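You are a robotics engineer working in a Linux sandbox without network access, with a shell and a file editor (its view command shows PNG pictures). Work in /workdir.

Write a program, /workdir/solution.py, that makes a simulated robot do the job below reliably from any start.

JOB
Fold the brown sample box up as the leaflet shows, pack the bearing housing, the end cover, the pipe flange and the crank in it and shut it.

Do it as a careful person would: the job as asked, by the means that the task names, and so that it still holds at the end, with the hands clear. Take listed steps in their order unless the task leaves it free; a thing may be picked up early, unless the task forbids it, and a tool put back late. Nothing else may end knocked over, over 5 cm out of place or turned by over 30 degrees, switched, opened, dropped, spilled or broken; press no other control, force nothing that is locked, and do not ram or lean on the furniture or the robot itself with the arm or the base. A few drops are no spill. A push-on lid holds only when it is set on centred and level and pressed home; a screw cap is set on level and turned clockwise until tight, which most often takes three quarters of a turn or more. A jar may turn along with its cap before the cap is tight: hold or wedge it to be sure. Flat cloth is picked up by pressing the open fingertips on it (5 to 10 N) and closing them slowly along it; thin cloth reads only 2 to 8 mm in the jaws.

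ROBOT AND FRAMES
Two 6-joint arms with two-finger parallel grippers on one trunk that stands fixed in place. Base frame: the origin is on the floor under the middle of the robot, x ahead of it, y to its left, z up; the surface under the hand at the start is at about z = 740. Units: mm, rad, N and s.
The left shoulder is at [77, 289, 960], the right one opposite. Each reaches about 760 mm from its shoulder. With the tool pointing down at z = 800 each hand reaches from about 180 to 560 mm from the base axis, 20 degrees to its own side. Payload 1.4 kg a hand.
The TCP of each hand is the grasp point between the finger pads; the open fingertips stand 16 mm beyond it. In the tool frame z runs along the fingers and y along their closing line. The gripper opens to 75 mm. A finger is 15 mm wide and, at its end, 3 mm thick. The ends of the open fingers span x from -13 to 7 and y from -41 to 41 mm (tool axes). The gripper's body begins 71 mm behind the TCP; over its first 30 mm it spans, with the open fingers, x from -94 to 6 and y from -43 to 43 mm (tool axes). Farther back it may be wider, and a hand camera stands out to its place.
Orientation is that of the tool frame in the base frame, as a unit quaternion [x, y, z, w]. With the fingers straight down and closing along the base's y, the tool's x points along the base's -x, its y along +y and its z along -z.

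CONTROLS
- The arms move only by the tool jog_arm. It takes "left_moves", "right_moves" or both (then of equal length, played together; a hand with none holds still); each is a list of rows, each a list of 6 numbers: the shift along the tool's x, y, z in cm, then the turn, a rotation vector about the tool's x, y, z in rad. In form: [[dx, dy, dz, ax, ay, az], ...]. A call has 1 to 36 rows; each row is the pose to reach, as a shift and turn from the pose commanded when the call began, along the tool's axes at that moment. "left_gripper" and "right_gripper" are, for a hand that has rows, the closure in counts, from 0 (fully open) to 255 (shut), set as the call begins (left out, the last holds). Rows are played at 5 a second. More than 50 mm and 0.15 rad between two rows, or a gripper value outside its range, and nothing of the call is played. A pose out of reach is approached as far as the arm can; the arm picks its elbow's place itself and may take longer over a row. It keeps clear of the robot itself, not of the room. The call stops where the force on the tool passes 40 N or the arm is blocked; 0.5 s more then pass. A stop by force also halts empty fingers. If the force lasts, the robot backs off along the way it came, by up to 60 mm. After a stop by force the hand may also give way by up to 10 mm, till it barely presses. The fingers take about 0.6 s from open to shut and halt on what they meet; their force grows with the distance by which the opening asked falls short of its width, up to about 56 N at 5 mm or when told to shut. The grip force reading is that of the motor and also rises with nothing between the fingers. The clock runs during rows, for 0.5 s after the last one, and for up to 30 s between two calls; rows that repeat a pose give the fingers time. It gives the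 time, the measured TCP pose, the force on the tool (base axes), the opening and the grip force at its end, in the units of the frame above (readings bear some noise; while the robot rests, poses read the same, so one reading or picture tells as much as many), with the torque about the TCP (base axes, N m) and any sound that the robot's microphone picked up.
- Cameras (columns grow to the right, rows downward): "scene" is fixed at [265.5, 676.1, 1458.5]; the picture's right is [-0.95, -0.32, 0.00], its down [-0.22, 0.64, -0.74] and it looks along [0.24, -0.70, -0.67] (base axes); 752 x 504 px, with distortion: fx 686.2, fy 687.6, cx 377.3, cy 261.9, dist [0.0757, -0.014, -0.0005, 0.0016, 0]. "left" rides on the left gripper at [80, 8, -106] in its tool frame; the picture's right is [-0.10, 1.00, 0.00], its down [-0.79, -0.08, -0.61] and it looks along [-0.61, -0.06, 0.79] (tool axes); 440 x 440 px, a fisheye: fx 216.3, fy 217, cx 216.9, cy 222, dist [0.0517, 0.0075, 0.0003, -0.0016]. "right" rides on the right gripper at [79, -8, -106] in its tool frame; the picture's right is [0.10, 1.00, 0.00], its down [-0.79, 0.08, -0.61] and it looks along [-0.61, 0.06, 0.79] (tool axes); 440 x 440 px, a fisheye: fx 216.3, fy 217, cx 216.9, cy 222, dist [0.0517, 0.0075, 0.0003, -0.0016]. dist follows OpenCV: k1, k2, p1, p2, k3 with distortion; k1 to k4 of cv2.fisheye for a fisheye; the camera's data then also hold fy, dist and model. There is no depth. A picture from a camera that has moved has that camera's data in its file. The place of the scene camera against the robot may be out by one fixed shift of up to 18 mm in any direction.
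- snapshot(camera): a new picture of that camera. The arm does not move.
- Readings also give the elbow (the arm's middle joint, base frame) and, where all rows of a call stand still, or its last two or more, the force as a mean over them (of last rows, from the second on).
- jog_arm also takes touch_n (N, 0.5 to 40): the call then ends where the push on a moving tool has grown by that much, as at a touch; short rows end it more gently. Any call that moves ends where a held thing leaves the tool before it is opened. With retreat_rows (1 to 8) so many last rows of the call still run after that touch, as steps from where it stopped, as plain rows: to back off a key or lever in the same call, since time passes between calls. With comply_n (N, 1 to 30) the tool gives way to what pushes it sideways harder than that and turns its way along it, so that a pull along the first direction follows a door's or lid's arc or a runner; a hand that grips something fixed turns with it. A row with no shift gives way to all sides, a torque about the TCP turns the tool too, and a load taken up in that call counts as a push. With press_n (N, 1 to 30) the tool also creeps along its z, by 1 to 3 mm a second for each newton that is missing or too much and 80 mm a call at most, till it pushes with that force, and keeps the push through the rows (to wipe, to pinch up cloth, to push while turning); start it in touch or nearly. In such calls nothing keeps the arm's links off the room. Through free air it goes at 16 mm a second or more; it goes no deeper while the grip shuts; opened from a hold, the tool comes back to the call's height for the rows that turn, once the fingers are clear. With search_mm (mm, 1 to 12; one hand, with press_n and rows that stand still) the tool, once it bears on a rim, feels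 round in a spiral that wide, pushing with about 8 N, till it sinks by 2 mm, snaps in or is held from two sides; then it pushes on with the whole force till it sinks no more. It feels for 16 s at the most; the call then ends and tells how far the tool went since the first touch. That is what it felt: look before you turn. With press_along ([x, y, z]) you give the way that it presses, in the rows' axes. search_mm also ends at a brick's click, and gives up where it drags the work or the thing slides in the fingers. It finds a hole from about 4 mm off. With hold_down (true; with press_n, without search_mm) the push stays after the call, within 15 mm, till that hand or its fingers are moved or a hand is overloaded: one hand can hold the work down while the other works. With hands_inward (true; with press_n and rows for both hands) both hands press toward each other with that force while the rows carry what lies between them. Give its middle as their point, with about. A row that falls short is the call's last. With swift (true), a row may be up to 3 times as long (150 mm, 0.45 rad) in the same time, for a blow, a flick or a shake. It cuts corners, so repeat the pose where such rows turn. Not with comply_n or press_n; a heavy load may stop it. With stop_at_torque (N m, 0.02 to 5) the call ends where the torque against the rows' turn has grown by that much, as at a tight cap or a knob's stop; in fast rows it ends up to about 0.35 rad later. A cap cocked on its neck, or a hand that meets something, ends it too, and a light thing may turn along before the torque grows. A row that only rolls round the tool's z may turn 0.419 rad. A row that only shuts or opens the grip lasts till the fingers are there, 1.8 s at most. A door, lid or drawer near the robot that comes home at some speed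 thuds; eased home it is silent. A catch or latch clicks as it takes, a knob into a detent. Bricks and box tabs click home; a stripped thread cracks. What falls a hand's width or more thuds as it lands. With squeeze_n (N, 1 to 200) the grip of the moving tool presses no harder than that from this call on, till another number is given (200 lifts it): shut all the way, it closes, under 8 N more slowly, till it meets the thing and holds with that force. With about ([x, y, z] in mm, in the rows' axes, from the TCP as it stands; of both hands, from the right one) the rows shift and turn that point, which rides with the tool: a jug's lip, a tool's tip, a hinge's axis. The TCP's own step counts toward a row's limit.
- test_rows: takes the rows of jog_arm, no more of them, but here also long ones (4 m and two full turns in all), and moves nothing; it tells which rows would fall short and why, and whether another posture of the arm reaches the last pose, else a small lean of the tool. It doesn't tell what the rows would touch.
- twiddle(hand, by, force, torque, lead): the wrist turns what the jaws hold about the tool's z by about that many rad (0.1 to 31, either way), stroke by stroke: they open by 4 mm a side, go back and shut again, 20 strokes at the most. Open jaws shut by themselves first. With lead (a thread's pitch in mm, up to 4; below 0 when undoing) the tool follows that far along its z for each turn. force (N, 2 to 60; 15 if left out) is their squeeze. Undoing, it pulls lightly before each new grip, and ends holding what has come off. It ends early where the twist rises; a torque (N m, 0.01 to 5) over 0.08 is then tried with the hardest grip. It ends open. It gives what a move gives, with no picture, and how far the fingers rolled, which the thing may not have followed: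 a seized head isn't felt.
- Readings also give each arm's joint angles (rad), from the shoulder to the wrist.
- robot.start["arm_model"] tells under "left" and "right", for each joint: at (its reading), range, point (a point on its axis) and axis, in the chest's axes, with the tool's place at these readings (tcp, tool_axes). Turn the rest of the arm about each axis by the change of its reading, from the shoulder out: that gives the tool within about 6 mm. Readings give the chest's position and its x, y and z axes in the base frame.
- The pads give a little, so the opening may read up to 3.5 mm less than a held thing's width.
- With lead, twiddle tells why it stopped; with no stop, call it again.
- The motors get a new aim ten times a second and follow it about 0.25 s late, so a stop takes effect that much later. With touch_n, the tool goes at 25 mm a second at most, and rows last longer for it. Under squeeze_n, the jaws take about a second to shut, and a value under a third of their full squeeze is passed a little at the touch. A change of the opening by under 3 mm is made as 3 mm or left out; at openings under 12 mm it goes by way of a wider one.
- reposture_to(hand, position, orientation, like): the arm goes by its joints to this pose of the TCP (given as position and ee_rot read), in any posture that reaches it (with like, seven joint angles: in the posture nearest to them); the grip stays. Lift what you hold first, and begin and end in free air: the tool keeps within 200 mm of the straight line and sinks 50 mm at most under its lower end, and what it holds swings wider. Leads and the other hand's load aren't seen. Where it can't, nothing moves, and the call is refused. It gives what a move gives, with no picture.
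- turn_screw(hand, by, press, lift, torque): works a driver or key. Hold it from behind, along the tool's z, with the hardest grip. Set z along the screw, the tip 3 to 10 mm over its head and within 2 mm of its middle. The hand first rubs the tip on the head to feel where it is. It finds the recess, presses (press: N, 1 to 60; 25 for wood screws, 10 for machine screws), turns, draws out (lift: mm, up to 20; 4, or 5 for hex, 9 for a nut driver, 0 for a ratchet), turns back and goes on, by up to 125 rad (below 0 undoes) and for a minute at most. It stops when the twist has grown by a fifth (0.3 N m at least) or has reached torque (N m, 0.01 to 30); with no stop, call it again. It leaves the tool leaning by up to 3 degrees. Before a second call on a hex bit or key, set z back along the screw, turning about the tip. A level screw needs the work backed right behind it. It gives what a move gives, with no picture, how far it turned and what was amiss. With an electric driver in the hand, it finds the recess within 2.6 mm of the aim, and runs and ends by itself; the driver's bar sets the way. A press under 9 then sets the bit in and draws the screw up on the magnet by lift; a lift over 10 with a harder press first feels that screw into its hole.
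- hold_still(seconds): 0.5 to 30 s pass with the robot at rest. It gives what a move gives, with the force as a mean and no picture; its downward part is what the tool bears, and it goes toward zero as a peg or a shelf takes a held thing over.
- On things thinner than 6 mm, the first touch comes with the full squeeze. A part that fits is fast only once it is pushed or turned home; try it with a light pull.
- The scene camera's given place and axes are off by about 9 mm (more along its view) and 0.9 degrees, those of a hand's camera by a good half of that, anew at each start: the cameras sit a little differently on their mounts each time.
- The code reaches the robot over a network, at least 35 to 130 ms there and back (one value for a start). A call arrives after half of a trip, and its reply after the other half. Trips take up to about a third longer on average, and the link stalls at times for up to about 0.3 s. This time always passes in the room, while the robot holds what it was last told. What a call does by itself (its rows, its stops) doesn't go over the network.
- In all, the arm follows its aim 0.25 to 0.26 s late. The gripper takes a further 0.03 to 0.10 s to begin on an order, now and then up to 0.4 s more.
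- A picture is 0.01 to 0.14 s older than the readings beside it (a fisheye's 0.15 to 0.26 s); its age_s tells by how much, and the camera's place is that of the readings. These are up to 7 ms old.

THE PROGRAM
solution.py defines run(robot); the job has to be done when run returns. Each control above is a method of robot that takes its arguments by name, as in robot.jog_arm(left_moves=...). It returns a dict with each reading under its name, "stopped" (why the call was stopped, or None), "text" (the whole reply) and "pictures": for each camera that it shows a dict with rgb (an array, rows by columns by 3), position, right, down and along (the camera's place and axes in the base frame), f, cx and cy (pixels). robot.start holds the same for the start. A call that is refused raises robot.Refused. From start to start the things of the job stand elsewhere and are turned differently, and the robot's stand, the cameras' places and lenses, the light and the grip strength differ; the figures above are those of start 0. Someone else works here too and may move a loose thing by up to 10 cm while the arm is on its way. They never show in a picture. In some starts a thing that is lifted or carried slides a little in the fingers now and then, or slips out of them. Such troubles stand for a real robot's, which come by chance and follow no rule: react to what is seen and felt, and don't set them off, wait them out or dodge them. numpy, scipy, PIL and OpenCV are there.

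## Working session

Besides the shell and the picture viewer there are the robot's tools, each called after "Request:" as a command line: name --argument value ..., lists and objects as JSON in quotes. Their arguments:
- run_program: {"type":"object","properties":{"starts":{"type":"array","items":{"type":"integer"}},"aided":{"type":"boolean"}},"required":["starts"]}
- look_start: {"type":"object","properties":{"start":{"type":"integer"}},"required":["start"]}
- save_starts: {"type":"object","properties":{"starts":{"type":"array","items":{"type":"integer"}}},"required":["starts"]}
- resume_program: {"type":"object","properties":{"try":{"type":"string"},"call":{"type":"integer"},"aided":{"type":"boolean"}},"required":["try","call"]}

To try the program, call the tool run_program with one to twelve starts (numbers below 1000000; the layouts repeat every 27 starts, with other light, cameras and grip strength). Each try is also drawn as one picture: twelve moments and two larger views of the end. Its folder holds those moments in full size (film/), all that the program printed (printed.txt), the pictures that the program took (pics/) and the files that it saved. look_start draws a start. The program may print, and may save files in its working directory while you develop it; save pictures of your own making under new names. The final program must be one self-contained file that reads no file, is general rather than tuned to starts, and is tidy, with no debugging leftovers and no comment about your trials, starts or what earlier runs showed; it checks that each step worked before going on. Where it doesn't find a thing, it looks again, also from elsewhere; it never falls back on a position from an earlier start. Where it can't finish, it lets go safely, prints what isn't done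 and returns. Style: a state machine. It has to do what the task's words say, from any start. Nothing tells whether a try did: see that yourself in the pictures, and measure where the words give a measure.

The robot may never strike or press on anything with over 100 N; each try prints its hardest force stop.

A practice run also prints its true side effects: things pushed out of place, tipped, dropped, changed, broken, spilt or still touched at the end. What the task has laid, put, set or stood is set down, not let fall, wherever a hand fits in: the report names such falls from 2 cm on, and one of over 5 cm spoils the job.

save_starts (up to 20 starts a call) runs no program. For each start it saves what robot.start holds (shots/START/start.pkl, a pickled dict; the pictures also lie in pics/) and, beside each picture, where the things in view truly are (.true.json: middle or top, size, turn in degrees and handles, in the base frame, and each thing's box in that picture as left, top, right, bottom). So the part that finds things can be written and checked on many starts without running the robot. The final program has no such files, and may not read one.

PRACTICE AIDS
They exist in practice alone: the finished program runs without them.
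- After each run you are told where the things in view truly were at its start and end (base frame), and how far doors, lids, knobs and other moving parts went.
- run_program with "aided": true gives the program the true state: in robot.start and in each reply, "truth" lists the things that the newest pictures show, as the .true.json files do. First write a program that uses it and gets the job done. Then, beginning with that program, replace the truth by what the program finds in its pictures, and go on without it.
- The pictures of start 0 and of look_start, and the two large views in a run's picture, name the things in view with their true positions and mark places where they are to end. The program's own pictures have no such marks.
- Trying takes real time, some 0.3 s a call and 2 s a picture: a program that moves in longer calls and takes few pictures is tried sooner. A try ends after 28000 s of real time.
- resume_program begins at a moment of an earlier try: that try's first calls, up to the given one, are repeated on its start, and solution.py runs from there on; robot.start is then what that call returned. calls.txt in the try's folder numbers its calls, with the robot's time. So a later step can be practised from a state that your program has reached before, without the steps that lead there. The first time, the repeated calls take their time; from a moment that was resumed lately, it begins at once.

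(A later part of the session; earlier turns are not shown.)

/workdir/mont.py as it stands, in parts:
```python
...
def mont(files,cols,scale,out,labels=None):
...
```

```bash
cd /workdir; cat src/a_core.py src/b_box.py
```

```text
"""Folds the brown sample box as its leaflet shows, packs four parts in it and shuts it.

Lengths are in mm; angles are in degrees unless they belong to a joint. Poses are 4x4 matrices.
"""
import itertools
import re

import cv2
import numpy as np
from scipy import ndimage, optimize
from scipy.spatial.transform import Rotation

SIDES = ("left", "right")
STIFFNESS = np.array([80.0, 80, 80, 10, 10, 10])    # N m/rad, from the shoulder to the wrist
FRICTION = np.array([0.5, 0.8, 0.8, 0.1, 0.1, 0.1])  # N m
TIP = np.array([0.0, 0, 16])                        # the end of the shut fingers, in the tool's frame
WRIST = np.array([-44.0, 0, -167])                  # where the last two joints' axes meet
SPAN = 75.0                                         # the widest opening
TABLE = 740.0


class Trouble(Exception):
    """A step did not work out."""


# ---------------------------------------------------------------- geometry

def vec(*values):
    return np.array(values, float)


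def unit(v):
    v = np.asarray(v, float)
    return v / np.linalg.norm(v, axis=-1, keepdims=True)


def sind(a):
    return np.sin(np.radians(a))


def cosd(a):
    return np.cos(np.radians(a))


def wrap(a, period=360.0):
    return (a + period / 2) % period - period / 2


def exp_rot(v):
    return cv2.Rodrigues(np.asarray(v, float))[0]


def log_rot(r):
    w = vec(r[2, 1] - r[1, 2], r[0, 2] - r[2, 0], r[1, 0] - r[0, 1]) / 2
    s, c = np.linalg.norm(w), (np.trace(r) - 1) / 2
    if c < -0.99:
        return Rotation.from_matrix(r).as_rotvec()
    return w * (np.arctan2(s, c) / s if s > 1e-9 else 1.0)


def turn(axis, degrees):
    return exp_rot(unit(axis) * np.radians(degrees))


def rot_x(a):
    return turn((1, 0, 0), a)


def rot_y(a):
    return turn((0, 1, 0), a)


def rot_z(a):
    return turn((0, 0, 1), a)


def pose(position=(0, 0, 0), rotation=None):
    t = np.eye(4)
    t[:3, 3] = position
    if rotation is not None:
        t[:3, :3] = rotation
    return t


def nudge(x):
    """The pose of a shift (mm) and a rotation vector (degrees)."""
    return pose(x[:3], exp_rot(np.radians(x[3:6])))


def inverse(t):
    return pose(-t[:3, :3].T @ t[:3, 3], t[:3, :3].T)


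def apply(t, points):
    return np.asarray(points, float) @ t[:3, :3].T + t[:3, 3]


def shifted(t, shift):
    return pose(t[:3, 3] + shift, t[:3, :3])


def orthonormal(r):
    u, _, v = np.linalg.svd(r)
    return u @ v


def blend(a, b, s):
    r = a[:3, :3] @ exp_rot(s * log_rot(a[:3, :3].T @ b[:3, :3]))
    return pose(a[:3, 3] + s * (b[:3, 3] - a[:3, 3]), r)


def gap(a, b):
    """Distance (mm) and angle (degrees) between two poses."""
    return (np.linalg.norm(a[:3, 3] - b[:3, 3]),
            np.degrees(np.linalg.norm(log_rot(a[:3, :3].T @ b[:3, :3]))))


def heading(v):
    return np.degrees(np.arctan2(v[1], v[0]))


def pointing_down(facing):
    """Tool axes with the fingers down and the camera's side toward the given heading."""
    return rot_z(facing) @ np.diag([1.0, -1.0, -1.0])


# ---------------------------------------------------------------- arms

class Chain:
    """The nominal kinematics of one arm."""

    def __init__(self, model, chest):
        used = [i for i, axis in enumerate(model["axis"]) if np.any(axis)]
        self.used = used
        self.at = np.array(model["at"])[used]
        self.low, self.high = np.array(model["range"])[used].T
        self.axes = unit(np.array(model["axis"])[used])
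        self.points = np.array(model["point"])[used] + chest
        self.tool = pose(np.add(model["tcp"], chest), orthonormal(np.transpose(model["tool_axes"])))
        self.shoulder = self.points[0]

    def frames(self, q):
        """The tool's pose with each joint's axis and a point on it."""
        r, t = np.eye(3), np.zeros(3)
        axes, points = np.empty((6, 3)), np.empty((6, 3))
        for i in range(6):
            axes[i], points[i] = r @ self.axes[i], r @ self.points[i] + t
            r = r @ exp_rot(self.axes[i] * (q[i] - self.at[i]))
            t = points[i] - r @ self.points[i]
        return pose(t, r) @ self.tool, axes, points

    def forward(self, q):
        return self.frames(q)[0]

    def jacobian(self, q):
        tool, axes, points = self.frames(q)
        return tool, np.vstack([np.cross(axes, tool[:3, 3] - points).T, axes.T])

    def guess(self, target):
        """Rough joint angles for a pose with the fingers more or less down."""
        def bearings(tool):
            wrist = apply(tool, WRIST) - self.shoulder
            return heading(wrist), wrap(heading(tool[:3, 0]) - heading(-wrist))
        q = self.at.copy()
        q[1:5] = 0.7, 1.4, 1.0, np.pi / 2
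        swing, roll = np.radians(np.subtract(bearings(target), bearings(self.tool)))
        q[0] += swing * np.sign(self.axes[0, 2])
        q[5] += roll * np.sign(self.axes[5, 2])
        return q

    def solve(self, target, seed):
        """Joint angles for a pose, near the seed and regardless of limits; None if too far."""
        q = np.array(seed, float)
        for _ in range(40):
            tool, jac = self.jacobian(q)
            error = np.r_[target[:3, 3] - tool[:3, 3], 200 * log_rot(target[:3, :3] @ tool[:3, :3].T)]
            if np.abs(error).max() < 0.02:
                return q
            jac[3:] *= 200
            step = np.linalg.solve(jac.T @ jac + 4 * np.eye(6), jac.T @ error)
            q += step * min(1.0, 0.5 / np.abs(step).max())
        return None

    def margin(self, q):
        return -1.0 if q is None else float(np.minimum(q - self.low, self.high - q).min())


class Hand:
    """One arm: its readings, what it was last told, and how far its readings are off."""

    def __init__(self, name, start):
        self.name = name
        self.sign = 1 if name == "left" else -1
        self.chain = Chain(start["arm_model"][name], np.array(start["chest position"]))
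        self.offsets = np.zeros(6)
        self.shift = np.zeros(3)
        self.mount = np.eye(4)
        self.closure = 0
        self.load = None
        self.q = None
        self.travel = np.zeros(6)
        self.read(start)
        self.sent, self.sent_q = self.reading.copy(), self.q.copy()

    def read(self, reply):
        name = self.name
        self.reading = pose(reply[name + "_position"], Rotation.from_quat(reply[name + "_ee_rot"]).as_matrix())
        q = np.array(reply[name + "_joint angles"])[self.chain.used]
        if self.q is not None:
            self.travel = np.clip(self.travel + (q - self.q) / 0.004, -1, 1)
        self.q = q
        self.width = reply[name + "_gripper_width"]
        self.force = np.array(reply.get(name + "_mean force", reply[name + "_contact_force"]))

    def true_pose(self, q):
        return shifted(self.chain.forward(q + self.offsets), self.shift)

    @property
    def pose(self):
        """Where the tool is."""
        return self.true_pose(self.q)

    @property
    def aim(self):
        """Where the tool would be if nothing held it back."""
        return self.true_pose(self.sent_q)

    def joints_for(self, target, seed=None):
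        seed = self.chain.guess(target) if seed is None else seed + self.offsets
        q = self.chain.solve(shifted(target, -self.shift), seed)
        return None if q is None else q - self.offsets

    def ease(self, targets):
        """How far (rad) the joints stay from their limits at all of these poses."""
        return min(self.chain.margin(self.joints_for(t)) for t in targets)

    def above(self, target, height):
        """Joint angles for the fingertips over a pose, as near to a height above the table as the arm gets."""
        for rise in [*np.arange(TABLE + height - apply(target, TIP)[2], 0, -10), 0]:
            q = self.joints_for(shifted(target, (0, 0, rise)))
            if self.chain.margin(q) > 0.02:
                return q
        return None

    def lever(self, q, point):
        """Joint torques (N m) for each newton that a point of the tool exerts."""
        tool, axes, points = self.chain.frames(q + self.offsets)
        return np.cross(axes, apply(tool, point) - points) / 1000

    def pressing(self, target, force, point=TIP):
        """The aim that makes the soft joints exert a force while the tool is at the target."""
        q = self.joints_for(target)
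        if q is None:
            raise Trouble(f"the {self.name} hand can't reach {target[:3, 3].round()}")
        return self.true_pose(q + self.lever(q, point) @ force / STIFFNESS)

    def push(self, point=TIP):
        """The force that a point of the tool exerts, told by how far the joints give."""
        torque = STIFFNESS * (self.sent_q - self.q)
        return np.linalg.lstsq(self.lever(self.q, point) / FRICTION[:, None], torque / FRICTION, rcond=None)[0]


class Rig:
    """Moves the hands through true poses."""

    def __init__(self, robot):
        self.robot = robot
        self.hands = {name: Hand(name, robot.start) for name in SIDES}
        self.left, self.right = self.hands["left"], self.hands["right"]

    def call(self, control, **arguments):
        reply = getattr(self.robot, control)(**arguments)
        if "clock" in reply:
            for hand in self.hands.values():
                hand.read(reply)
        return reply

    def other(self, hand):
        return self.right if hand is self.left else self.left

    def reposture(self, hand, target):
        q = hand.joints_for(target)
        hand.sent, hand.sent_q = hand.chain.forward(q), q
        self.call("reposture_to", hand=hand.name, position=hand.sent[:3, 3].tolist(),
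                  orientation=Rotation.from_matrix(hand.sent[:3, :3]).as_quat().tolist())

    def travel(self, targets, height=110.0, **options):
        """Takes hands to their targets by way of a height above the table, swinging the joints."""
        paths = {}
        for hand, target in targets.items():
            first, last = hand.above(hand.aim, height), hand.above(target, height)
            if last is None:
                raise Trouble(f"the {hand.name} hand can't get to {target[:3, 3].round()}")
            paths[hand] = hand.sent_q if first is None else first, last
        count = max(int(np.abs(last - first).max() / 0.13) + 2 for first, last in paths.values())
        for hand, (first, last) in paths.items():
            raised = (hand.above(hand.true_pose(q), height) for q in np.linspace(first, last, count))
            paths[hand] = [hand.true_pose(q) for q in raised if q is not None] + [targets[hand]]
        self.move(paths, step=45, turn_step=8.3, **options)

    def move(self, paths, step=30.0, turn_step=7.0, rest=0, grip=None, **options):
        """Plays the hands' lists of poses together; step is the longest way of one row."""
        paths = {h: [h.aim] + ([p] if isinstance(p, np.ndarray) else list(p)) for h, p in paths.items()}
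        count = max(map(len, paths.values()))
        paths = {h: p + p[-1:] * (count - len(p)) for h, p in paths.items()}
        rows = {h: [h.sent_q] for h in paths}
        for i in range(1, count):
            spans = np.array([gap(p[i - 1], p[i]) for p in paths.values()]) / (step, turn_step)
            parts = int(np.ceil(spans.max() - 1e-2))
            for hand, path in paths.items():
                for k in range(1, parts + 1):
                    target = blend(path[i - 1], path[i], k / parts)
                    q = hand.joints_for(target, rows[hand][-1])
                    if hand.chain.margin(q) < 0.005:
                        raise Trouble(f"the {hand.name} hand can't reach {target[:3, 3].round()}")
                    rows[hand].append(q)
        rows = {h: (r[1:] or r) + r[-1:] * rest for h, r in rows.items()}
        for hand, opening in (grip or {}).items():
            hand.closure = int(np.clip(round(255 * (1 - opening / SPAN)), 0, 255))
        for first in range(0, max(map(len, rows.values())), 36):
            self.play({h: r[first:first + 36] for h, r in rows.items()}, options)

    def play(self, rows, options):
        arguments = dict(options)
        for hand, joints in rows.items():
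            poses = [hand.chain.forward(q) for q in joints]
            steps = [inverse(hand.sent) @ p for p in poses]
            arguments[hand.name + "_moves"] = [np.r_[s[:3, 3] / 10, log_rot(s[:3, :3])].tolist() for s in steps]
            arguments[hand.name + "_gripper"] = hand.closure
            hand.sent, hand.sent_q = poses[-1], joints[-1]
        reply = self.call("jog_arm", **arguments)
        stop = reply["stopped"] or next((reply[key] for key in reply if "out of reach" in key), None)
        if not stop:
            return
        row = int(re.search(r"row (\d+)|$", stop)[1] or 1)
        count = max(map(len, rows.values()))
        rest = {hand: rows.get(hand, [hand.sent_q] * count)[row - 1:] for hand in self.hands.values()}
        for hand in self.hands.values() if reply["stopped"] else rows:
            hand.sent, hand.sent_q = hand.reading.copy(), hand.q.copy()
        if "left the tool" not in stop or any(hand.load for hand in rows):
            raise Trouble(stop)
        self.play(rest, options)


# ---------------------------------------------------------------- the box

CARD = 2.8


class Panel:
    """A piece of the flat blank (x to the box's right, y toward its lid) and the crease it turns about."""

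    def __init__(self, parent, outline, crease=(0, 0), inward=0, width=0.0, length=0.0):
        self.parent, self.width, self.length = parent, width, length
        self.outline = np.array(outline, float)
        self.hinge = pose((*crease, CARD / 2), rot_z(inward))

    def mirrored(self):
        return Panel(self.parent.replace("left", "right"), self.outline[::-1] * (-1, 1),
                     self.hinge[:2, 3] * (-1, 1), 180 - heading(self.hinge[:, 0]), self.width, self.length)


def symmetric(half):
    return half + [(-x, y) for x, y in half[::-1]]


PANELS = {
    "base": Panel(None, symmetric([(96.5, -76.5), (96.5, 76.5)])),
    "left side": Panel("base", [(-96.5, -73), (-96.5, 73), (-135.3, 73), (-135.3, -73)], (-96.5, 0), 0, 38.8, 146),
    "left front ear": Panel("left side", [(-100, -73.1), (-133.7, -73.1), (-133.7, -104), (-124, -123.4),
                                          (-100, -123.4)], (-117, -73.1), 90, 50.3, 34),
    "left back ear": Panel("left side", [(-100, 73.1), (-100, 120.3), (-124, 120.3), (-133.6, 100),
                                         (-133.6, 73.1)], (-117, 73.1), -90, 47.2, 34),
    "front wall": Panel("base", symmetric([(97.7, -115.6), (97.7, -76.5)]), (0, -76.5), 90, 39.1, 195),
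    "wall top": Panel("front wall", symmetric([(93.5, -122.5), (93.5, -115.6)]), (0, -115.6), 90, 6.9, 187),
    "inner wall": Panel("wall top", symmetric([(36, -159.2), (36, -162.2), (70.5, -162.2), (70.5, -159.2),
                                               (90.7, -159.2), (90.7, -122.5)]), (0, -122.5), 90, 36.7, 181),
    "back wall": Panel("base", symmetric([(97, 76.5), (97, 115.6)]), (0, 76.5), -90, 39.1, 194),
    "lid": Panel("back wall", symmetric([(92.5, 115.6), (92.5, 258.8)]), (0, 115.6), -90, 143.2, 185),
    "left wing": Panel("lid", [(-92.1, 121.5), (-92.1, 252.5), (-123.3, 240.5), (-123.3, 157), (-115, 141),
                               (-107, 130), (-100, 124)], (-92.1, 197), 0, 31.2, 131),
    "flap": Panel("lid", symmetric([(87, 258.8), (76, 291.7)]), (0, 258.8), -90, 32.9, 174),
}
PANELS.update({name.replace("left", "right"): panel.mirrored() for name, panel in PANELS.items() if "left" in name})


def crease_moment(angle):
    """What a new crease resists with when it is bent that far, in N mm for each mm of its length."""
    return np.interp(angle, (0, 21, 90, 180), (0, 0.55, 1.0, 1.25))


def springback(peak):
    """Where a crease comes to rest after it was bent that far."""
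    return np.interp(peak, (21, 88, 180), (0, 50, 107))


class Box:
    """Where the box lies and how far its creases are folded."""

    def __init__(self, place, angles=None):
        self.place = place
        self.angles = dict.fromkeys(PANELS, 0.0) | (angles or {})

    def bent(self, angles):
        return Box(self.place, self.angles | angles)

    def hinge(self, name):
        """The frame of a crease: x toward the parent panel, y along the crease, z off the inner face."""
        return self.frame(PANELS[name].parent) @ PANELS[name].hinge

    def leaf(self, name):
        """The crease's frame as it turns with its panel, which lies along -x."""
        return self.hinge(name) @ pose(rotation=rot_y(self.angles[name]))

    def frame(self, name):
        """Carries points of the flat blank to where this panel has them now."""
        return self.place if name == "base" else self.leaf(name) @ inverse(PANELS[name].hinge)

    def point(self, x, y, z=0.0):
        return apply(self.place, (x, y, z))
```

```bash
cd /workdir; cat src/c_ops.py
```

```text
# ---------------------------------------------------------------- folding

def across(frame, point, lean, way, offset=TIP):
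    """The tool closing across a crease, with its offset at a point of the crease's frame.

    A positive lean turns it the way the panel folds. With way 1 the tool's y points to the parent panel."""
    r = rot_y(lean) @ pointing_down(90 * way)
    return frame @ pose(np.asarray(point, float) - r @ offset, r)


def fingertip(way, opening, back=0.0):
    """The inner edge of a finger's end (way 1: the finger on the tool's +y), or of its pad further back."""
    return vec(0, way * opening / 2, TIP[2] - back)


def best_way(hand, frame, points):
    """Which way round the hand gets more easily to these (point, lean) pairs."""
    return max((1, -1), key=lambda way: hand.ease([across(frame, p, lean, way) for p, lean in points]))


class Folder:
    def __init__(self, rig, box):
        self.rig, self.box = rig, box

    def hold(self, hand, point, toward, force=22.0):
        """Pins the card to the table with the shut fingers, their flat side toward the other hand's work."""
        frame = pose(point, rot_z(heading(toward)))
        target = across(frame, (0, 0, 0), -8, best_way(hand, frame, [((0, 0, 0), -8)]))
        self.rig.travel({hand: shifted(target, (0, 0, 20))}, grip={hand: 0})
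        self.rig.move({hand: [target, hand.pressing(target, vec(0, 0, -force))]}, step=14)

    def lift(self, hand, name, along=0.0, roll=32.0):
        """Pinches a flat panel by its edge, the other finger standing beyond the crease, and tips it up."""
        rig, frame = self.rig, self.box.hinge(name)
        width = PANELS[name].width * cosd(self.box.angles[name])
        heel = vec(12, along, CARD / 2)
        way = best_way(hand, frame, [(heel, 0), (heel, roll)])
        level, wide = -4.0, width + 19

        def at(lean, opening, force, rise=0.0):
            finger = fingertip(way, opening)
            return hand.pressing(across(frame, heel + (0, 0, rise), lean, way, finger), vec(0, 0, -force), finger)

        rig.travel({hand: at(level, wide, 0, 25)}, grip={hand: wide}, squeeze_n=200)
        rig.move({hand: [at(level, wide, 0, 4), at(level, wide, 2), at(level, wide, 14)]}, step=10)
        rig.move({hand: at(level, wide - 8, 14)}, grip={hand: 10}, rest=2, squeeze_n=8)
        heel[0] = 6
        rig.move({hand: at(level, hand.width, 22)}, step=12)
        rig.move({hand: hand.aim}, squeeze_n=13, rest=2)
        pinched = hand.width
        REP(hand, 'pinched')
        rig.move({hand: [at(15, pinched, 21), at(roll, pinched, 19)]}, step=45, turn_step=6)
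        rig.call("hold_still", seconds=2)
        held = hand.width > width - 8
        REP(hand, 'rolled')
        rig.move({hand: at(roll - 4, pinched, 5)}, step=20, grip={hand: pinched + 4}, squeeze_n=200)
        rig.move({hand: [at(roll - 10, wide, 3), at(roll / 2, wide, 0, 8), at(0, wide, 0, 40)]}, grip={hand: wide})
        REP(hand, 'lifted')
        return held

    def follow(self, hand, stations, point, stride=8, most=5.0):
        """Leads a point of the tool through (pose, force) stations, pushing harder where it lags.

        Returns the index of the station that it got to."""
        track = np.array([apply(target, point) for target, _ in stations])
        forward = unit(np.gradient(track, axis=0))
        last = len(stations) - 1
        done, extra, tries = 0, 0.0, 0
        for _ in range(2 * last // stride + 3):
            goal = min(done + stride, last)
            path = []
            for i in np.linspace(done, goal, 4)[1:].round().astype(int):
                friction = np.clip(3 * forward[i], -1, 1) * (0.6, 0.6, 1.5)
                path.append(hand.pressing(stations[i][0], stations[i][1] + friction + extra * forward[i], point))
            self.rig.move({hand: path}, step=12)
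            done = int(np.argmin(np.linalg.norm(track - apply(hand.pose, point), axis=1)))
            if VERBOSE: REP(hand, f'follow {done}/{goal}/{last} extra {extra:.1f}', point, stations[goal][0])
            lag = (track[goal] - apply(hand.pose, point)) @ forward[goal]
            extra = float(np.clip(extra + 0.2 * lag, -2, most))
            tries += goal == last
            if done >= last - 1 or tries == 4:
                break
        return done

    def sweep(self, hand, name, stages, along=0.0, lean=(-30.0, -30.0), opening=24.0, crush=None, ease_out=True):
        """Gets a finger behind a panel that stands off the table and pushes it through these stages."""
        rig, box = self.rig, self.box
        chain = list(stages[-1])
        frame = box.hinge(chain[0])
        local, axes = inverse(frame), frame[:3, :3]
        width = PANELS[name].width
        begin = np.array([box.angles[k] for k in chain])
        keys = np.array([begin] + [v for v in ([s[k] for k in chain] for s in stages) if sum(v) > begin.sum()])
        slopes = keys.sum(1)
        edge = apply(local @ box.leaf(name), (-width, along, -CARD / 2))
        depth = float(np.clip((edge[2] + CARD / 2 - 0.5) / cosd(lean[0]), 2, 9))
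        last = apply(local @ box.bent(stages[-1]).leaf(name), (-width, along, 0))
        way = best_way(hand, frame, [(edge, lean[0]), (last, lean[1])])
        finger = fingertip(-way, opening)

        def contact(angles):
            """The tool's pose and the force that it takes."""
            bent, slope = box.bent(dict(zip(chain, angles))), sum(angles)
            tilt = np.interp(slope, (100, max(slopes[-1], 101)), lean)
            on_edge = slope < 90 + tilt
            point = apply(local @ bent.leaf(name), (-width + (0 if on_edge else depth), along, -CARD / 2))
            arms = np.array([point - (local @ bent.hinge(k))[:3, 3] for k in chain])
            moments = [crease_moment(a) * PANELS[k].length for k, a in zip(chain, angles)]
            push = np.linalg.lstsq(np.c_[arms[:, 2], -arms[:, 0]], moments, rcond=0.1)[0]
            force = vec(push[0], 0, push[1]) + np.interp(slope, (25, 60), (4, 0)) * vec(cosd(slope), 0, -sind(slope))
            return across(frame, point, tilt, way, fingertip(-way, opening, depth * on_edge)), axes @ force

        states = [[np.interp(s, slopes, k) for k in keys.T] for s in np.arange(slopes[0], slopes[-1] + 1.5, 3)]
        stations = [contact(angles) for angles in states]
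        first = stations[0][0]
        outside = shifted(first, -10 * axes[:, 0])
        rig.travel({hand: shifted(outside, (0, 0, 25))}, grip={hand: opening})
        rig.move({hand: [hand.pressing(outside, vec(0, 0, -1.5), finger),
                         hand.pressing(first, axes @ vec(4 * (slopes[0] < 45), 0, -0.5), finger)]}, step=10)
        peak = np.array(states[self.follow(hand, stations, finger)])
        if crush:
            for force in np.arange(17, 33, 3):
                rig.move({hand: hand.pressing(hand.pose, axes @ vec(0.35, 0, -0.94) * force, finger)}, step=6)
                REP(hand, f'crush {force}', finger)
                x, _, z = apply(local @ hand.pose, finger)
                if heading((-x, z)) % 360 > crush and force > 22:
                    break
            peak = vec(crush)
        rig.call("hold_still", seconds=4)
        REP(hand, f'peak {peak}', finger)
        path = []
        for s in np.linspace(0.2, 1, 5):
            target, force = contact(peak + s * (springback(peak) - 6 - peak))
            path.append(hand.pressing(target, force * (1 - s), finger))
        if crush and ease_out:
            inner = fingertip(way, opening)
            path += [across(frame, (6, along, 27), -10, way, inner),
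                     hand.pressing(across(frame, (-9, along, 26), -15, way, inner), axes @ vec(-2.2, 0, 0), inner)]
            rig.move({hand: path}, step=12, rest=2)
            REP(hand, 'eased out', inner)
            path = [across(frame, (5, along, 28), -10, way, inner)]
            rig.move({hand: path + [shifted(path[-1], (0, 0, 35))]}, step=15)
        else:
            rig.move({hand: path + [shifted(path[-1], axes @ vec(-12, 0, 35))]}, step=15)
        REP(hand, 'swept')

    def tuck_ear(self, hand, name, peak=140.0):
        """Sweeps an ear of a raised side in with the shut, upright fingers."""
        box = self.box
        angles = np.arange(box.angles[name] - 18, peak + 2, 5)
        leaves = [box.bent({name: a}).leaf(name) for a in angles]
        top = np.sign(leaves[0][2, 1])
        final = heading(leaves[-1][:, 2])

        def path(facing):
            r = pointing_down(facing)
            stations = []
            for leaf, angle in zip(leaves, angles):
                normal = unit(leaf[:3, 2] * (1, 1, 0))
                seen = r.T @ normal
                bulk = max(7 * seen[0], -14 * seen[0]) + 6 * abs(seen[1])
                point = apply(leaf, (-32, 16 * top, -CARD / 2)) - bulk * normal - (0, 0, 15)
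                stations.append((pose(point - r @ TIP, r), normal * crease_moment(angle - box.angles[name])))
            return stations

        stations = max((path(final + turned) for turned in (0, 90, -90)),
                       key=lambda p: min(0.3, hand.ease([t for t, _ in p[::-7]])))
        self.rig.travel({hand: shifted(stations[0][0], (0, 0, 35))}, grip={hand: 0}, height=70)
        self.rig.move({hand: stations[0][0]}, step=12)
        done = self.follow(hand, stations, TIP, stride=10, most=3)
        self.rig.call("hold_still", seconds=4)
        REP(hand, 'ear', TIP, stations[-1][0])
        back = [t for t, _ in stations[max(done - 15, 0):done:3]][::-1]
        self.rig.move({hand: back + [shifted(back[-1], (0, 0, 35))]}, step=15)
        REP(hand, 'ear done')

    def roll_in(self, hand, along=0.0):
        """Turns the curled inner wall down behind the front wall and squeezes its tabs home."""
        rig, box = self.rig, self.box
        frame = box.hinge("front wall")
        local, axes = inverse(frame), frame[:3, :3]
        chain = ("front wall", "wall top", "inner wall")
        begin = np.array([box.angles[k] for k in chain])
        keys = np.array([begin - (8, 0, 0), (91, begin[1] + 6, begin[2] + 6), (91, 97, max(40, begin[2] + 8))])
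        slopes = keys.sum(1)
        opening, lean = 46.0, -5.0
        way = best_way(hand, frame, [((-10, along, 60), lean), ((10, along, 10), lean)])
        finger = fingertip(way, opening + 2)
        stations = []
        for slope in np.arange(slopes[0], slopes[-1], 3):
            angles = [np.interp(slope, slopes, k) for k in keys.T]
            leaf = local @ box.bent(dict(zip(chain, angles))).leaf("inner wall")
            target = across(frame, apply(leaf, (-27, along, -CARD / 2)), lean, way, finger)
            stations.append((target, axes @ vec(np.interp(slope, (slopes[0], slopes[1], 185, 225), (1, 3.5, 2.5, 0)), 0,
                                                np.interp(slope, (120, 170, 220), (0, -4, -6)))))
        rig.travel({hand: shifted(stations[0][0], axes @ vec(-8, 0, 14))}, grip={hand: opening})
        self.follow(hand, stations, finger)
        REP(hand, 'on top', finger)
        for w,z,fz in ((34,16,4),(25,10,6),(25,4,8),(25,5,3),(0,5,1)):
            shut = across(frame, (-1.4+max(w,10)/2, along, z), lean*w/40, way)
            rig.move({hand: hand.pressing(shut, axes @ vec(0.5, 0, -fz))}, step=8, grip={hand: w}, squeeze_n=200)
            REP(hand, f'shut {w}')
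        rig.move({hand: hand.pressing(shut, vec(0, 0, -22))}, step=8, squeeze_n=14, rest=2)
        REP(hand, 'pressed')
        rig.move({hand: shut}, step=12)
        rig.move({hand: shut}, grip={hand: 60}, squeeze_n=200, rest=1)
        REP(hand, 'let go')
        rig.move({hand: shifted(shut, (0, 0, 60))})
        REP(hand, 'up')

    def drag(self, target):
        """Slides the flat blank under the fingertips of both hands."""
        rig, box = self.rig, self.box
        places = [blend(box.place, target, s) for s in np.linspace(0, 1, 9)]
        paths = {}
        for hand in rig.hands.values():
            spot = apply(inverse(box.place), box.point(0, 0, CARD) + (0, 85 * hand.sign, 0))
            r = pointing_down(180)
            tips = [pose(apply(p, spot) - r @ TIP, r) for p in places]
            pull = 2.2 * unit(tips[-1][:3, 3] - tips[0][:3, 3])
            paths[hand] = ([tips[0], hand.pressing(tips[0], vec(0, 0, -6))]
                           + [hand.pressing(t, pull + (0, 0, -6)) for t in tips]
                           + [hand.pressing(tips[-1], vec(0, 0, -6)), tips[-1], shifted(tips[-1], (0, 0, 30))])
        rig.travel({h: shifted(p[0], (0, 0, 20)) for h, p in paths.items()}, grip=dict.fromkeys(paths, 0))
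        rig.move(paths, step=12)
        REP(hand, 'dragged')

    def carry(self, target, walls, pivot):
        """Takes the box by a standing wall and slides it to another place, turning it about a pivot."""
        rig, box = self.rig, self.box
        middle = pose((*pivot, 0))
        places = [blend(box.place @ middle, target @ middle, s) @ inverse(middle) for s in np.linspace(0, 1, 13)]
        options = []
        for hand, name, along, way in itertools.product(rig.hands.values(), walls, (0, -30, 30), (1, -1)):
            grasp = inverse(box.place) @ across(box.leaf(name), (-24, along, 0), -90, way)
            path = list(itertools.takewhile(lambda t: hand.ease([t, t @ pose((0, 0, -35))]) > 0.1,
                                            (p @ grasp for p in places)))
            options.append((hand, path))
        hand, path = max(options, key=lambda option: len(option[1]))
        P('carry', hand.name, len(path))
        above = [t @ pose((0, 0, -30)) for t in (path[0], path[-1])]
        rig.travel({hand: above[0]}, grip={hand: 30})
        rig.move({hand: path[0]}, step=12)
        rig.move({hand: path[0]}, grip={hand: 0}, squeeze_n=20, rest=3)
        rig.move({hand: path}, step=20)
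        REP(hand, 'carried')
        rig.move({hand: path[-1]}, grip={hand: 26}, squeeze_n=200)
        rig.move({hand: above[1]}, step=15)
        REP(hand, 'released')

    def pull_up(self, hand, slope=42.0):
        """Takes the lid by its standing flap and lifts it, so that it stays off the table."""
        rig, box = self.rig, self.box
        frame = box.hinge("back wall")
        spots = [apply(inverse(frame) @ box.bent({"back wall": 0.7 * s, "lid": 0.38 * s}).leaf("flap"), (-16, 0, 0))
                 for s in np.linspace(0, slope, 8)]
        leans = np.linspace(5, 33, 8)
        way = best_way(hand, frame, list(zip(spots, leans))[::7])
        path = [across(frame, p, lean, way, TIP / 2) for p, lean in zip(spots, leans)]
        rig.travel({hand: path[0] @ pose((0, 0, -35))}, grip={hand: 36}, squeeze_n=200)
        rig.move({hand: path[0]}, step=12)
        rig.move({hand: path[0]}, grip={hand: 0}, squeeze_n=15, rest=3)
        REP(hand, 'gripped')
        rig.move({hand: path}, step=20)
        rig.call("hold_still", seconds=3)
        REP(hand, 'pulled')
        rig.move({hand: path[:2:-1]}, step=20)
        REP(hand, 'lowered')
        rig.move({hand: path[3]}, grip={hand: 50}, squeeze_n=200)
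        rig.move({hand: path[3] @ pose((0, 0, -45))}, step=15)
        REP(hand, 'released')

    def push_lid(self, hand, stages, lean=(-30.0, -30.0), along=0.0, depth=18.0):
        """Gets a finger behind the end of the lid and pushes it through these (back wall, lid) angles."""
        rig, box = self.rig, self.box
        frame = box.hinge("back wall")
        local = inverse(frame)
        begin = vec(box.angles["back wall"] - 4, box.angles["lid"])
        keys = np.array([begin] + [s for s in stages if sum(s) > begin.sum()])
        slopes = keys.sum(1)
        poses = []
        for slope in np.arange(slopes[0], slopes[-1] + 1, 2):
            back, lid = (np.interp(slope, slopes, k) for k in keys.T)
            tilt = np.interp(slope, (100, 180), lean)
            on_edge = slope < 90 + tilt
            leaf = local @ box.bent({"back wall": back, "lid": lid}).leaf("lid")
            point = apply(leaf, (-PANELS["lid"].width + (0 if on_edge else depth), along, -CARD / 2))
            poses.append((point, tilt, depth * on_edge))
        way = best_way(hand, frame, [p[:2] for p in poses[::8]])
        path = [across(frame, p, tilt, way, fingertip(-way, SPAN, back)) for p, tilt, back in poses]
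        outside = shifted(path[0], -15 * frame[:3, 0])
        rig.travel({hand: shifted(outside, -75 * frame[:3, 0] + (0, 0, 10))}, grip={hand: SPAN}, height=120)
        rig.move({hand: [outside, path[0]]}, step=15)
        for i in range(0, len(path), 8):
            rig.move({hand: path[i:i + 9:2]}, step=15)
            snap(rig)
            REP(hand, f'lid {slopes[0]+2*i+16:.0f}', fingertip(-way, SPAN))
        return path, fingertip(-way, SPAN)
```

```bash
cd /workdir; cat src/x_dev.py src/e1.py src/x_cal.py; cat mk.sh last.sh lg.py dev.py mont.py
```

```text
import pickle, traceback
np.set_printoptions(precision=1,suppress=True,linewidth=220)
LOG=[];OUT=open('dbg.txt','w');G={}
def P(*a): print(*a,file=OUT);OUT.flush()
_call=Rig.call
def tname(n): return n.replace('brown sample box','').replace('lid wing','wing').replace('lid flap','flap').strip() or 'box'
def call(self,control,**k):
    r=_call(self,control,**k)
    self.truth=getattr(self,'truth',{})
    if 'truth' in r: self.fresh={tname(t['name']):t for t in r['truth']};self.truth.update(self.fresh)
    self.last=r if 'clock' in r else getattr(self,'last',None)
    for key,v in r.items():
        if ('sound' in key or 'heard' in key or 'microphone' in key) and v: P('   SOUND',key,v)
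    LOG.append(dict(name=control,args=k,r={a:b for a,b in r.items() if a!='pictures'},q={h.name:h.q.copy() for h in self.hands.values()},sent={h.name:h.sent_q.copy() for h in self.hands.values()},travel={h.name:h.travel.copy() for h in self.hands.values()}))
    return r
Rig.call=call
CAL={'left': {'off': [-0.06, 0.82, -0.21, 2.56, 1.34, -5.16], 'mount': [-5.66, -4.02, 12.42, -0.48, 0.07, 0.21], 'base': [11.23, -5.07, 2.65]}, 'right': {'off': [-0.39, -0.01, 0.4, -2.62, -0.45, 2.18], 'mount': [-1.41, 1.44, 3.64, -0.18, -0.31, 0.05], 'base': [-8.04, -2.2, 0.85]}}
SHORT={'left side':'LS','right side':'RS','left front ear':'LF','right front ear':'RF','left back ear':'LB','right back ear':'RB','front wall':'F','wall top':'T','inner wall':'I','back wall':'B','lid':'L','left wing':'LW','right wing':'RW','flap':'FL'}
def setup(robot,resume=None):
    g=Rig(robot);g.truth={};G['g']=g
    if resume:
        import glob
        LOG.extend(pickle.load(open(glob.glob(f'/workdir/runs/{resume[0]:03d}_*/log.pkl')[0],'rb'))[:resume[1]])
        for l in LOG:
            if 'truth' in l['r']: g.fresh={tname(t['name']):t for t in l['r']['truth']};g.truth.update(g.fresh)
            if 'clock' in l['r']: g.last=l['r']
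            for h in g.hands.values(): h.closure=l['args'].get(h.name+'_gripper',h.closure)
    for h in g.hands.values():
        h.offsets=np.radians(CAL[h.name]['off']);h.shift=np.array(CAL[h.name]['base'])
        if resume: h.sent_q=LOG[-1]['sent'][h.name];h.sent=h.chain.forward(h.sent_q)
        else: g.reposture(h,shifted(h.pose,(0,0,1)))
    return g
def snap(g,c='scene'): return g.call('snapshot',camera=c)
def truebox(g):
    b=g.truth['box'];A=[(0,0)];Bp=[b['centre'][:2]]
    for n,p in PANELS.items():
        if n in g.fresh and p.parent=='base': A.append(p.hinge[:2,3]);Bp.append(g.fresh[n]['pivot'][:2])
    A,Bp=np.array(A,float),np.array(Bp,float);yaw=b['yaw']
    if len(A)>2:
        a,c=A-A.mean(0),Bp-Bp.mean(0);yaw=np.degrees(np.arctan2((a[:,0]*c[:,1]-a[:,1]*c[:,0]).sum(),(a*c).sum()))
    r=rot_z(yaw);o=Bp.mean(0)-r[:2,:2]@A.mean(0)
    return Box(pose((*o,740),r),{n:g.truth[n]['now'] for n in SHORT if n in g.truth})
SEEN={}
def REP(h,tag,off=TIP,want=None):
    g=G['g'];B=truebox(g).place;Bi=inverse(B);b=g.truth['box']
    ch=[n for n,t in g.fresh.items() if n in SHORT and abs(t['now']-SEEN.get(n,0))>0.9]
    a=' '.join(f"{SHORT[n]}={g.fresh[n]['now']:.0f}" for n in ch)
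    for n in ch: SEEN[n]=g.fresh[n]['now']
    p=apply(Bi@h.pose,off);e='' if want is None else f"err{p-apply(Bi@want,off)}"
    P(len(LOG),tag,h.name[0],p.round(0),e,'F',(Bi[:3,:3]@h.push(off)),f"w{h.width:.0f} g{g.last[h.name+'_finger_force']:.0f}",'|',a,'|',B[:2,3].round(0),f"{heading(B[:,0]):.1f}",b['tilt'] or '')
def run(robot):
    try: experiment(robot)
    except Exception: P(traceback.format_exc())
    pickle.dump(LOG,open('log.pkl','wb'))
def park(g,*hs):
    g.travel({h:pose((290,h.sign*400,740+140),pointing_down(180)) for h in hs})
def look(g,f,*cams):
    for c in cams or ('scene',): snap(g,c)
    f.box=truebox(g)
VERBOSE=False
def goto(g,f,x,y,yaw,walls,pivot=(0,0)):
    t=pose((x,y,740),rot_z(yaw))
    for k in range(4):
        look(g,f);d,a=gap(f.box.place,t);P('goto',d,a)
        if d<12 and a<5: break
        f.carry(t,walls,pivot);park(g,g.left,g.right)
def pack(g,f,h,name,slot,boss=0,sym=180):
    t=g.truth[name];T=pose((*t['centre'][:2],740),rot_z(t['yaw']));opts=[]
    for k in range(0,360,sym):
        S=f.box.place@pose((*slot,CARD),rot_z(k))
        for fa in range(0,360,15):
            G=pose((boss,0,26),pointing_down(fa));opts.append((h.ease([T@G,shifted(S@G,(0,0,60))])-0.001*abs(wrap(heading((S@G)[:,0])-150*h.sign)),T@G,S@G))
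    _,a,b=max(opts,key=lambda o:o[0])
    g.travel({h:shifted(a,(0,0,40))},grip={h:60},height=200,squeeze_n=200);g.move({h:a},step=12)
    g.move({h:a},grip={h:0},squeeze_n=25,rest=3);w=h.width;h.load=name
    g.move({h:shifted(a,(0,0,60))},step=20);r=g.call('hold_still',seconds=0.6);P(name,'w',w,h.width,h.push(),h.force)
    g.travel({h:shifted(b,(0,0,55))},height=200);g.move({h:[shifted(b,(0,0,6)),shifted(b,(0,0,-4))]},step=10);h.load=None
    REP(h,'set');g.move({h:h.aim},grip={h:w+14},squeeze_n=200);g.move({h:shifted(b,(0,0,60))},step=15)
def experiment(robot):
    g=setup(robot,(42,389));L,R=g.left,g.right;f=Folder(g,None);look(g,f)
    pack(g,f,L,'bearing housing',(42,28));pack(g,f,L,'end cover',(-42,28),sym=90)
    g.travel({L:pose((290,400,740+140),pointing_down(180))},height=200);look(g,f)
    pack(g,f,R,'pipe flange',(42,-28));pack(g,f,R,'crank',(-42,-28),-15)
    park(g,R);look(g,f,'scene','left','right');P('packed',len(LOG))
    path,fi=f.push_lid(L,[(88,18),(90,90)],lean=(-20,-12),along=25)
    for F in (4,8,14):
        g.move({L:L.pressing(path[-1],vec(0,0,-F),fi)},step=8,rest=2);snap(g);REP(L,f'press {F}',fi)
    g.call('hold_still',seconds=5)
    g.move({L:shifted(path[-1],(0,0,60))},step=8);snap(g);REP(L,'off')
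    g.travel({L:pose((290,400,740+140),pointing_down(180))},height=200);g.call('hold_still',seconds=5);look(g,f,'scene','left','right');REP(L,'end')
def run(robot):
    b=Bot(robot)
    rng=np.random.default_rng(1)
    tr={t['name']:t for t in robot.start['truth']}
    c=np.array(tr['brown sample box']['centre'])
    for h,o,sg in(('left','right',1),('right','left',-1)):
        b.reset(o,pose([280,-sg*400,950],DOWN))
        b.reset(h,pose([330,sg*150,930],DOWN))
        b.show(h)
        for i in range(14):
            p=np.array([c[0]+rng.uniform(-110,70),c[1]+sg*rng.uniform(-20,150),rng.uniform(790,920)])
            R=rv(np.radians([rng.uniform(-25,25),rng.uniform(-25,10),0]))@Rz(-sg*rng.uniform(-30,90))@DOWN
            b.move(**{h:pose(p,R),h+'_gripper':[0,255][i%2]},tail=2)
            b.show(h)
            b.snap(h)
            if i%3==0: b.snap('scene')
        b.reset(h,pose([380,sg*30,800],DOWN))
        for z in [775,765,760,755,750,745,740,735,730,740,750]:
            b.move(**{h:pose([380,sg*30,z],DOWN),h+'_gripper':255},step=5,tail=2);b.show(h,'press')
        b.move(**{h:pose([380,sg*30,900],DOWN)})
    b.save()
#!/bin/bash
cd /workdir/src; cat "$@" > ../solution.py; python3 -m py_compile ../solution.py
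#!/bin/bash
d=$(ls -d /workdir/runs/* | sort | tail -1); echo $d; cat $d/dbg.txt
from dev import *
def show(run,a,b,hand):
    ns=load('a_core.py','b_box.py','c_ops.py'); 
    L=pickle.load(open(rundir(run)+'/log.pkl','rb'))
    import re
    src=open('src/x_dev.py').read(); CAL=eval(re.search(r"CAL=(.*)",src)[1])
    st=start(3); h=ns['Hand'](hand,st); h.offsets=np.radians(CAL[hand]['off']);h.shift=np.array(CAL[hand]['base'])
    for i in range(a,min(b,len(L))):
        l=L[i]; h.q=l['q'][hand];h.sent_q=l['sent'][hand]
        print(i+1,l['name'],'tip',ns['apply'](h.pose,ns['TIP']).round(1),'aim',ns['apply'](h.aim,ns['TIP']).round(1),'F',h.push().round(1),l['r'].get(hand+'_gripper_width'),l['r'].get('stopped'))
if __name__=='__main__': show(int(sys.argv[1]),int(sys.argv[2]),int(sys.argv[3]),sys.argv[4])
import sys,glob,pickle,json,os
sys.path.insert(0,'/workdir')
import numpy as np,cv2
np.set_printoptions(precision=2,suppress=True,linewidth=220)
def load(*names):
    ns={}
    exec(compile(''.join(open('/workdir/src/'+n).read() for n in names),'joined','exec'),ns)
    return ns
def loadpic(f):
    p=json.load(open(f.replace('.png','.json')));p['rgb']=cv2.imread(f)[...,::-1].copy();return p
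def start(i): return pickle.load(open(f'/workdir/shots/{i}/start.pkl','rb'))
def rundir(n): return glob.glob(f'/workdir/runs/{n:03d}_*')[0]
import sys,cv2,numpy as np
def mont(files,cols,scale,out,labels=None):
    ims=[cv2.imread(f) if isinstance(f,str) else f for f in files]
    ims=[cv2.resize(i,None,fx=scale,fy=scale,interpolation=cv2.INTER_AREA if scale<1 else cv2.INTER_CUBIC) for i in ims]
    h=max(i.shape[0] for i in ims);w=max(i.shape[1] for i in ims)
    rows=(len(ims)+cols-1)//cols
    M=np.zeros((rows*h,cols*w,3),np.uint8)
    for k,i in enumerate(ims):
        r,c=divmod(k,cols); M[r*h:r*h+i.shape[0],c*w:c*w+i.shape[1]]=i
        if labels: cv2.putText(M,str(labels[k]),(c*w+4,r*h+16),0,0.55,(0,255,255),2)
    cv2.imwrite(out,M)
```

```bash
cd /workdir; cat runs/043_start3/dbg.txt; ls runs/043_start3 runs/043_start3/film runs/043_start3/pics | head -60; python3 lg.py 43 388 410 left
```

```text
bearing housing w 30.3 30.3 [0.3 0.2 4. ] [ 0.  -0.3 -1.7]
397 set l [32. 71. 17.]  F [ 0.5 -0.4 -2.7] w30 g24 | B=26 RB=80 RS=88 LB=88 RW=99 I=97 LS=90 T=82 F=89 | [ 389. -100.] -0.5 11
end cover w 32.1 32.1 [0.1 1.  4.3] [-0.2 -0.1 -1.7]
406 set l [-54.  63.  42.]  F [  1.   -1.7 -12.8] w32 g24 | LB=124 LS=92 LW=102 LF=90 | [ 389. -101.] -0.3 
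pipe flange w 24.7 24.7 [-0.5 -0.4  2.4] [-1.7 -0.5 -1.3]
418 set r [ 42. -27.  15.]  F [ 0.7 -0.2 -2.7] w25 g23 | LB=135 | [388. -98.] -0.7 
crank w 25.2 25.2 [0.1 0.2 3. ] [-0.5  0.2 -1.9]
427 set r [-27. -26.  12.]  F [ 0.  -0.2 -1.8] w25 g24 |  | [388. -98.] -0.7 
packed 433
Traceback (most recent call last):
  File "solution.py", line 773, in run
    try: experiment(robot)
         ~~~~~~~~~~^^^^^^^
  File "solution.py", line 806, in experiment
    path,fi=f.push_lid(L,[(88,18),(90,90)],lean=(-20,-12),along=25)
            ~~~~~~~~~~^^^^^^^^^^^^^^^^^^^^^^^^^^^^^^^^^^^^^^^^^^^^^
  File "solution.py", line 714, in push_lid
    rig.travel({hand: shifted(outside, -75 * frame[:3, 0] + (0, 0, 10))}, grip={hand: SPAN}, height=120)
    ~~~~~~~~~~^^^^^^^^^^^^^^^^^^^^^^^^^^^^^^^^^^^^^^^^^^^^^^^^^^^^^^^^^^^^^^^^^^^^^^^^^^^^^^^^^^^^^^^^^^
  File "solution.py", line 293, in travel
    raise Trouble(f"the {hand.name} hand can't get to {target[:3, 3].round()}")
<run_path>.Trouble: the left hand can't get to [416. 201. 831.]

runs/043_start3:
calls.txt
dbg.txt
film
film.png
log.pkl
pics
printed.txt
solution.py

runs/043_start3/film:
00_668s.png
01_682s.png
02_682s.png
03_718s.png
04_718s.png
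05_725s.png
06_725s.png
07_764s.png
08_764s.png
09_775s.png
10_775s.png
11_775s.png

runs/043_start3/pics:
449_right.json
449_right.png
450_scene.json
450_scene.png
471_scene.json
471_scene.png
493_scene.json
493_scene.png
494_left.json
494_left.png
495_right.json
495_right.png
389 snapshot tip [292.7 396.  863.7] aim [290.1 400.  864. ] F [-0.3  0.7 -0.4] None None
390 snapshot tip [292.1 396.3 863.8] aim [290.1 400.  864. ] F [-0.2  0.7 -0.4] None None
391 jog_arm tip [260.7 192.7 790.5] aim [258. 198. 790.] F [ 0.1  0.7 -1.2] 59.5 None
392 jog_arm tip [259.2 193.  750.6] aim [258. 198. 750.] F [ 0.2  0.7 -1.6] 59.7 None
393 jog_arm tip [257.9 194.4 750.1] aim [258. 198. 750.] F [ 0.2  0.5 -0.8] 30.3 None
394 jog_arm tip [256.2 196.5 805.9] aim [258. 198. 810.] F [0.4 0.1 3.9] 30.3 None
395 hold_still tip [256.5 195.9 805.8] aim [258. 198. 810.] F [0.3 0.2 4. ] 30.3 None
396 jog_arm tip [421.8 -27.5 808.4] aim [420.2 -24.9 807.8] F [-0.   0.4 -0.1] 30.3 None
397 jog_arm tip [421.9 -29.5 757.4] aim [420.2 -24.9 748.8] F [ 0.5 -0.4 -2.7] 30.3 None
398 jog_arm tip [423.6 -30.6 756.4] aim [420.2 -24.9 748.8] F [ 0.1 -0.1 -2.2] 44.2 None
399 jog_arm tip [418.9 -27.6 806. ] aim [420.2 -24.9 812.8] F [0.6 0.7 2. ] 44.2 None
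400 jog_arm tip [433.2 275.  788.6] aim [433. 278. 790.] F [-0.1  0.6  0.9] 60.2 None
401 jog_arm tip [433.4 273.9 749.8] aim [433. 278. 750.] F [0.  0.6 0.4] 60.2 None
402 jog_arm tip [433.1 273.9 748.9] aim [433. 278. 750.] F [-0.   0.7  0.9] 32.1 None
403 jog_arm tip [431.3 274.3 801.5] aim [433. 278. 810.] F [0.1 1.  4.3] 32.1 None
404 hold_still tip [431.5 274.3 801.5] aim [433. 278. 810.] F [0.1 1.  4.3] 32.1 None
405 jog_arm tip [336.9 -23.6 807.3] aim [336.2 -23.8 807.8] F [-0.   0.2 -0. ] 32.1 None
406 jog_arm tip [336.  -38.3 782.2] aim [336.2 -23.8 748.8] F [  1.   -1.7 -12.8] 32.1 None
407 jog_arm tip [337.8 -33.3 757.3] aim [336.2 -23.8 748.8] F [ 0.5  0.4 -3.1] 46.2 None
408 jog_arm tip [332.2 -27.8 807.2] aim [336.2 -23.8 812.8] F [0.9 1.3 2.4] 46.1 None
409 jog_arm tip [292.  396.1 859.9] aim [290. 400. 864.] F [-0.3  0.4  2.8] 46.1 None
410 snapshot tip [292.  396.1 859.9] aim [290. 400. 864.] F [-0.3  0.4  2.8] None None
```

```bash
cd /workdir; python3 -c "
from mont import *
d='runs/043_start3/'
mont([d+'film/00_668s.png',d+'film/01_682s.png',d+'film/03_718s.png',d+'film/11_775s.png'],2,1.0,'v/a.png')
import cv2;print(cv2.imread(d+'film/00_668s.png').shape)
"; sed -n 388,400p runs/043_start3/calls.txt | cut -c1-250
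```

```text
(400, 640, 3)
388 681.8 s snapshot
389 681.9 s snapshot
390 682.2 s snapshot
391 686.0 s jog_arm
392 687.4 s jog_arm
393 690.0 s jog_arm
394 691.2 s jog_arm
395 692.4 s hold_still
396 696.9 s jog_arm
397 698.7 s jog_arm
398 699.8 s jog_arm
399 701.4 s jog_arm
400 705.6 s jog_arm
```

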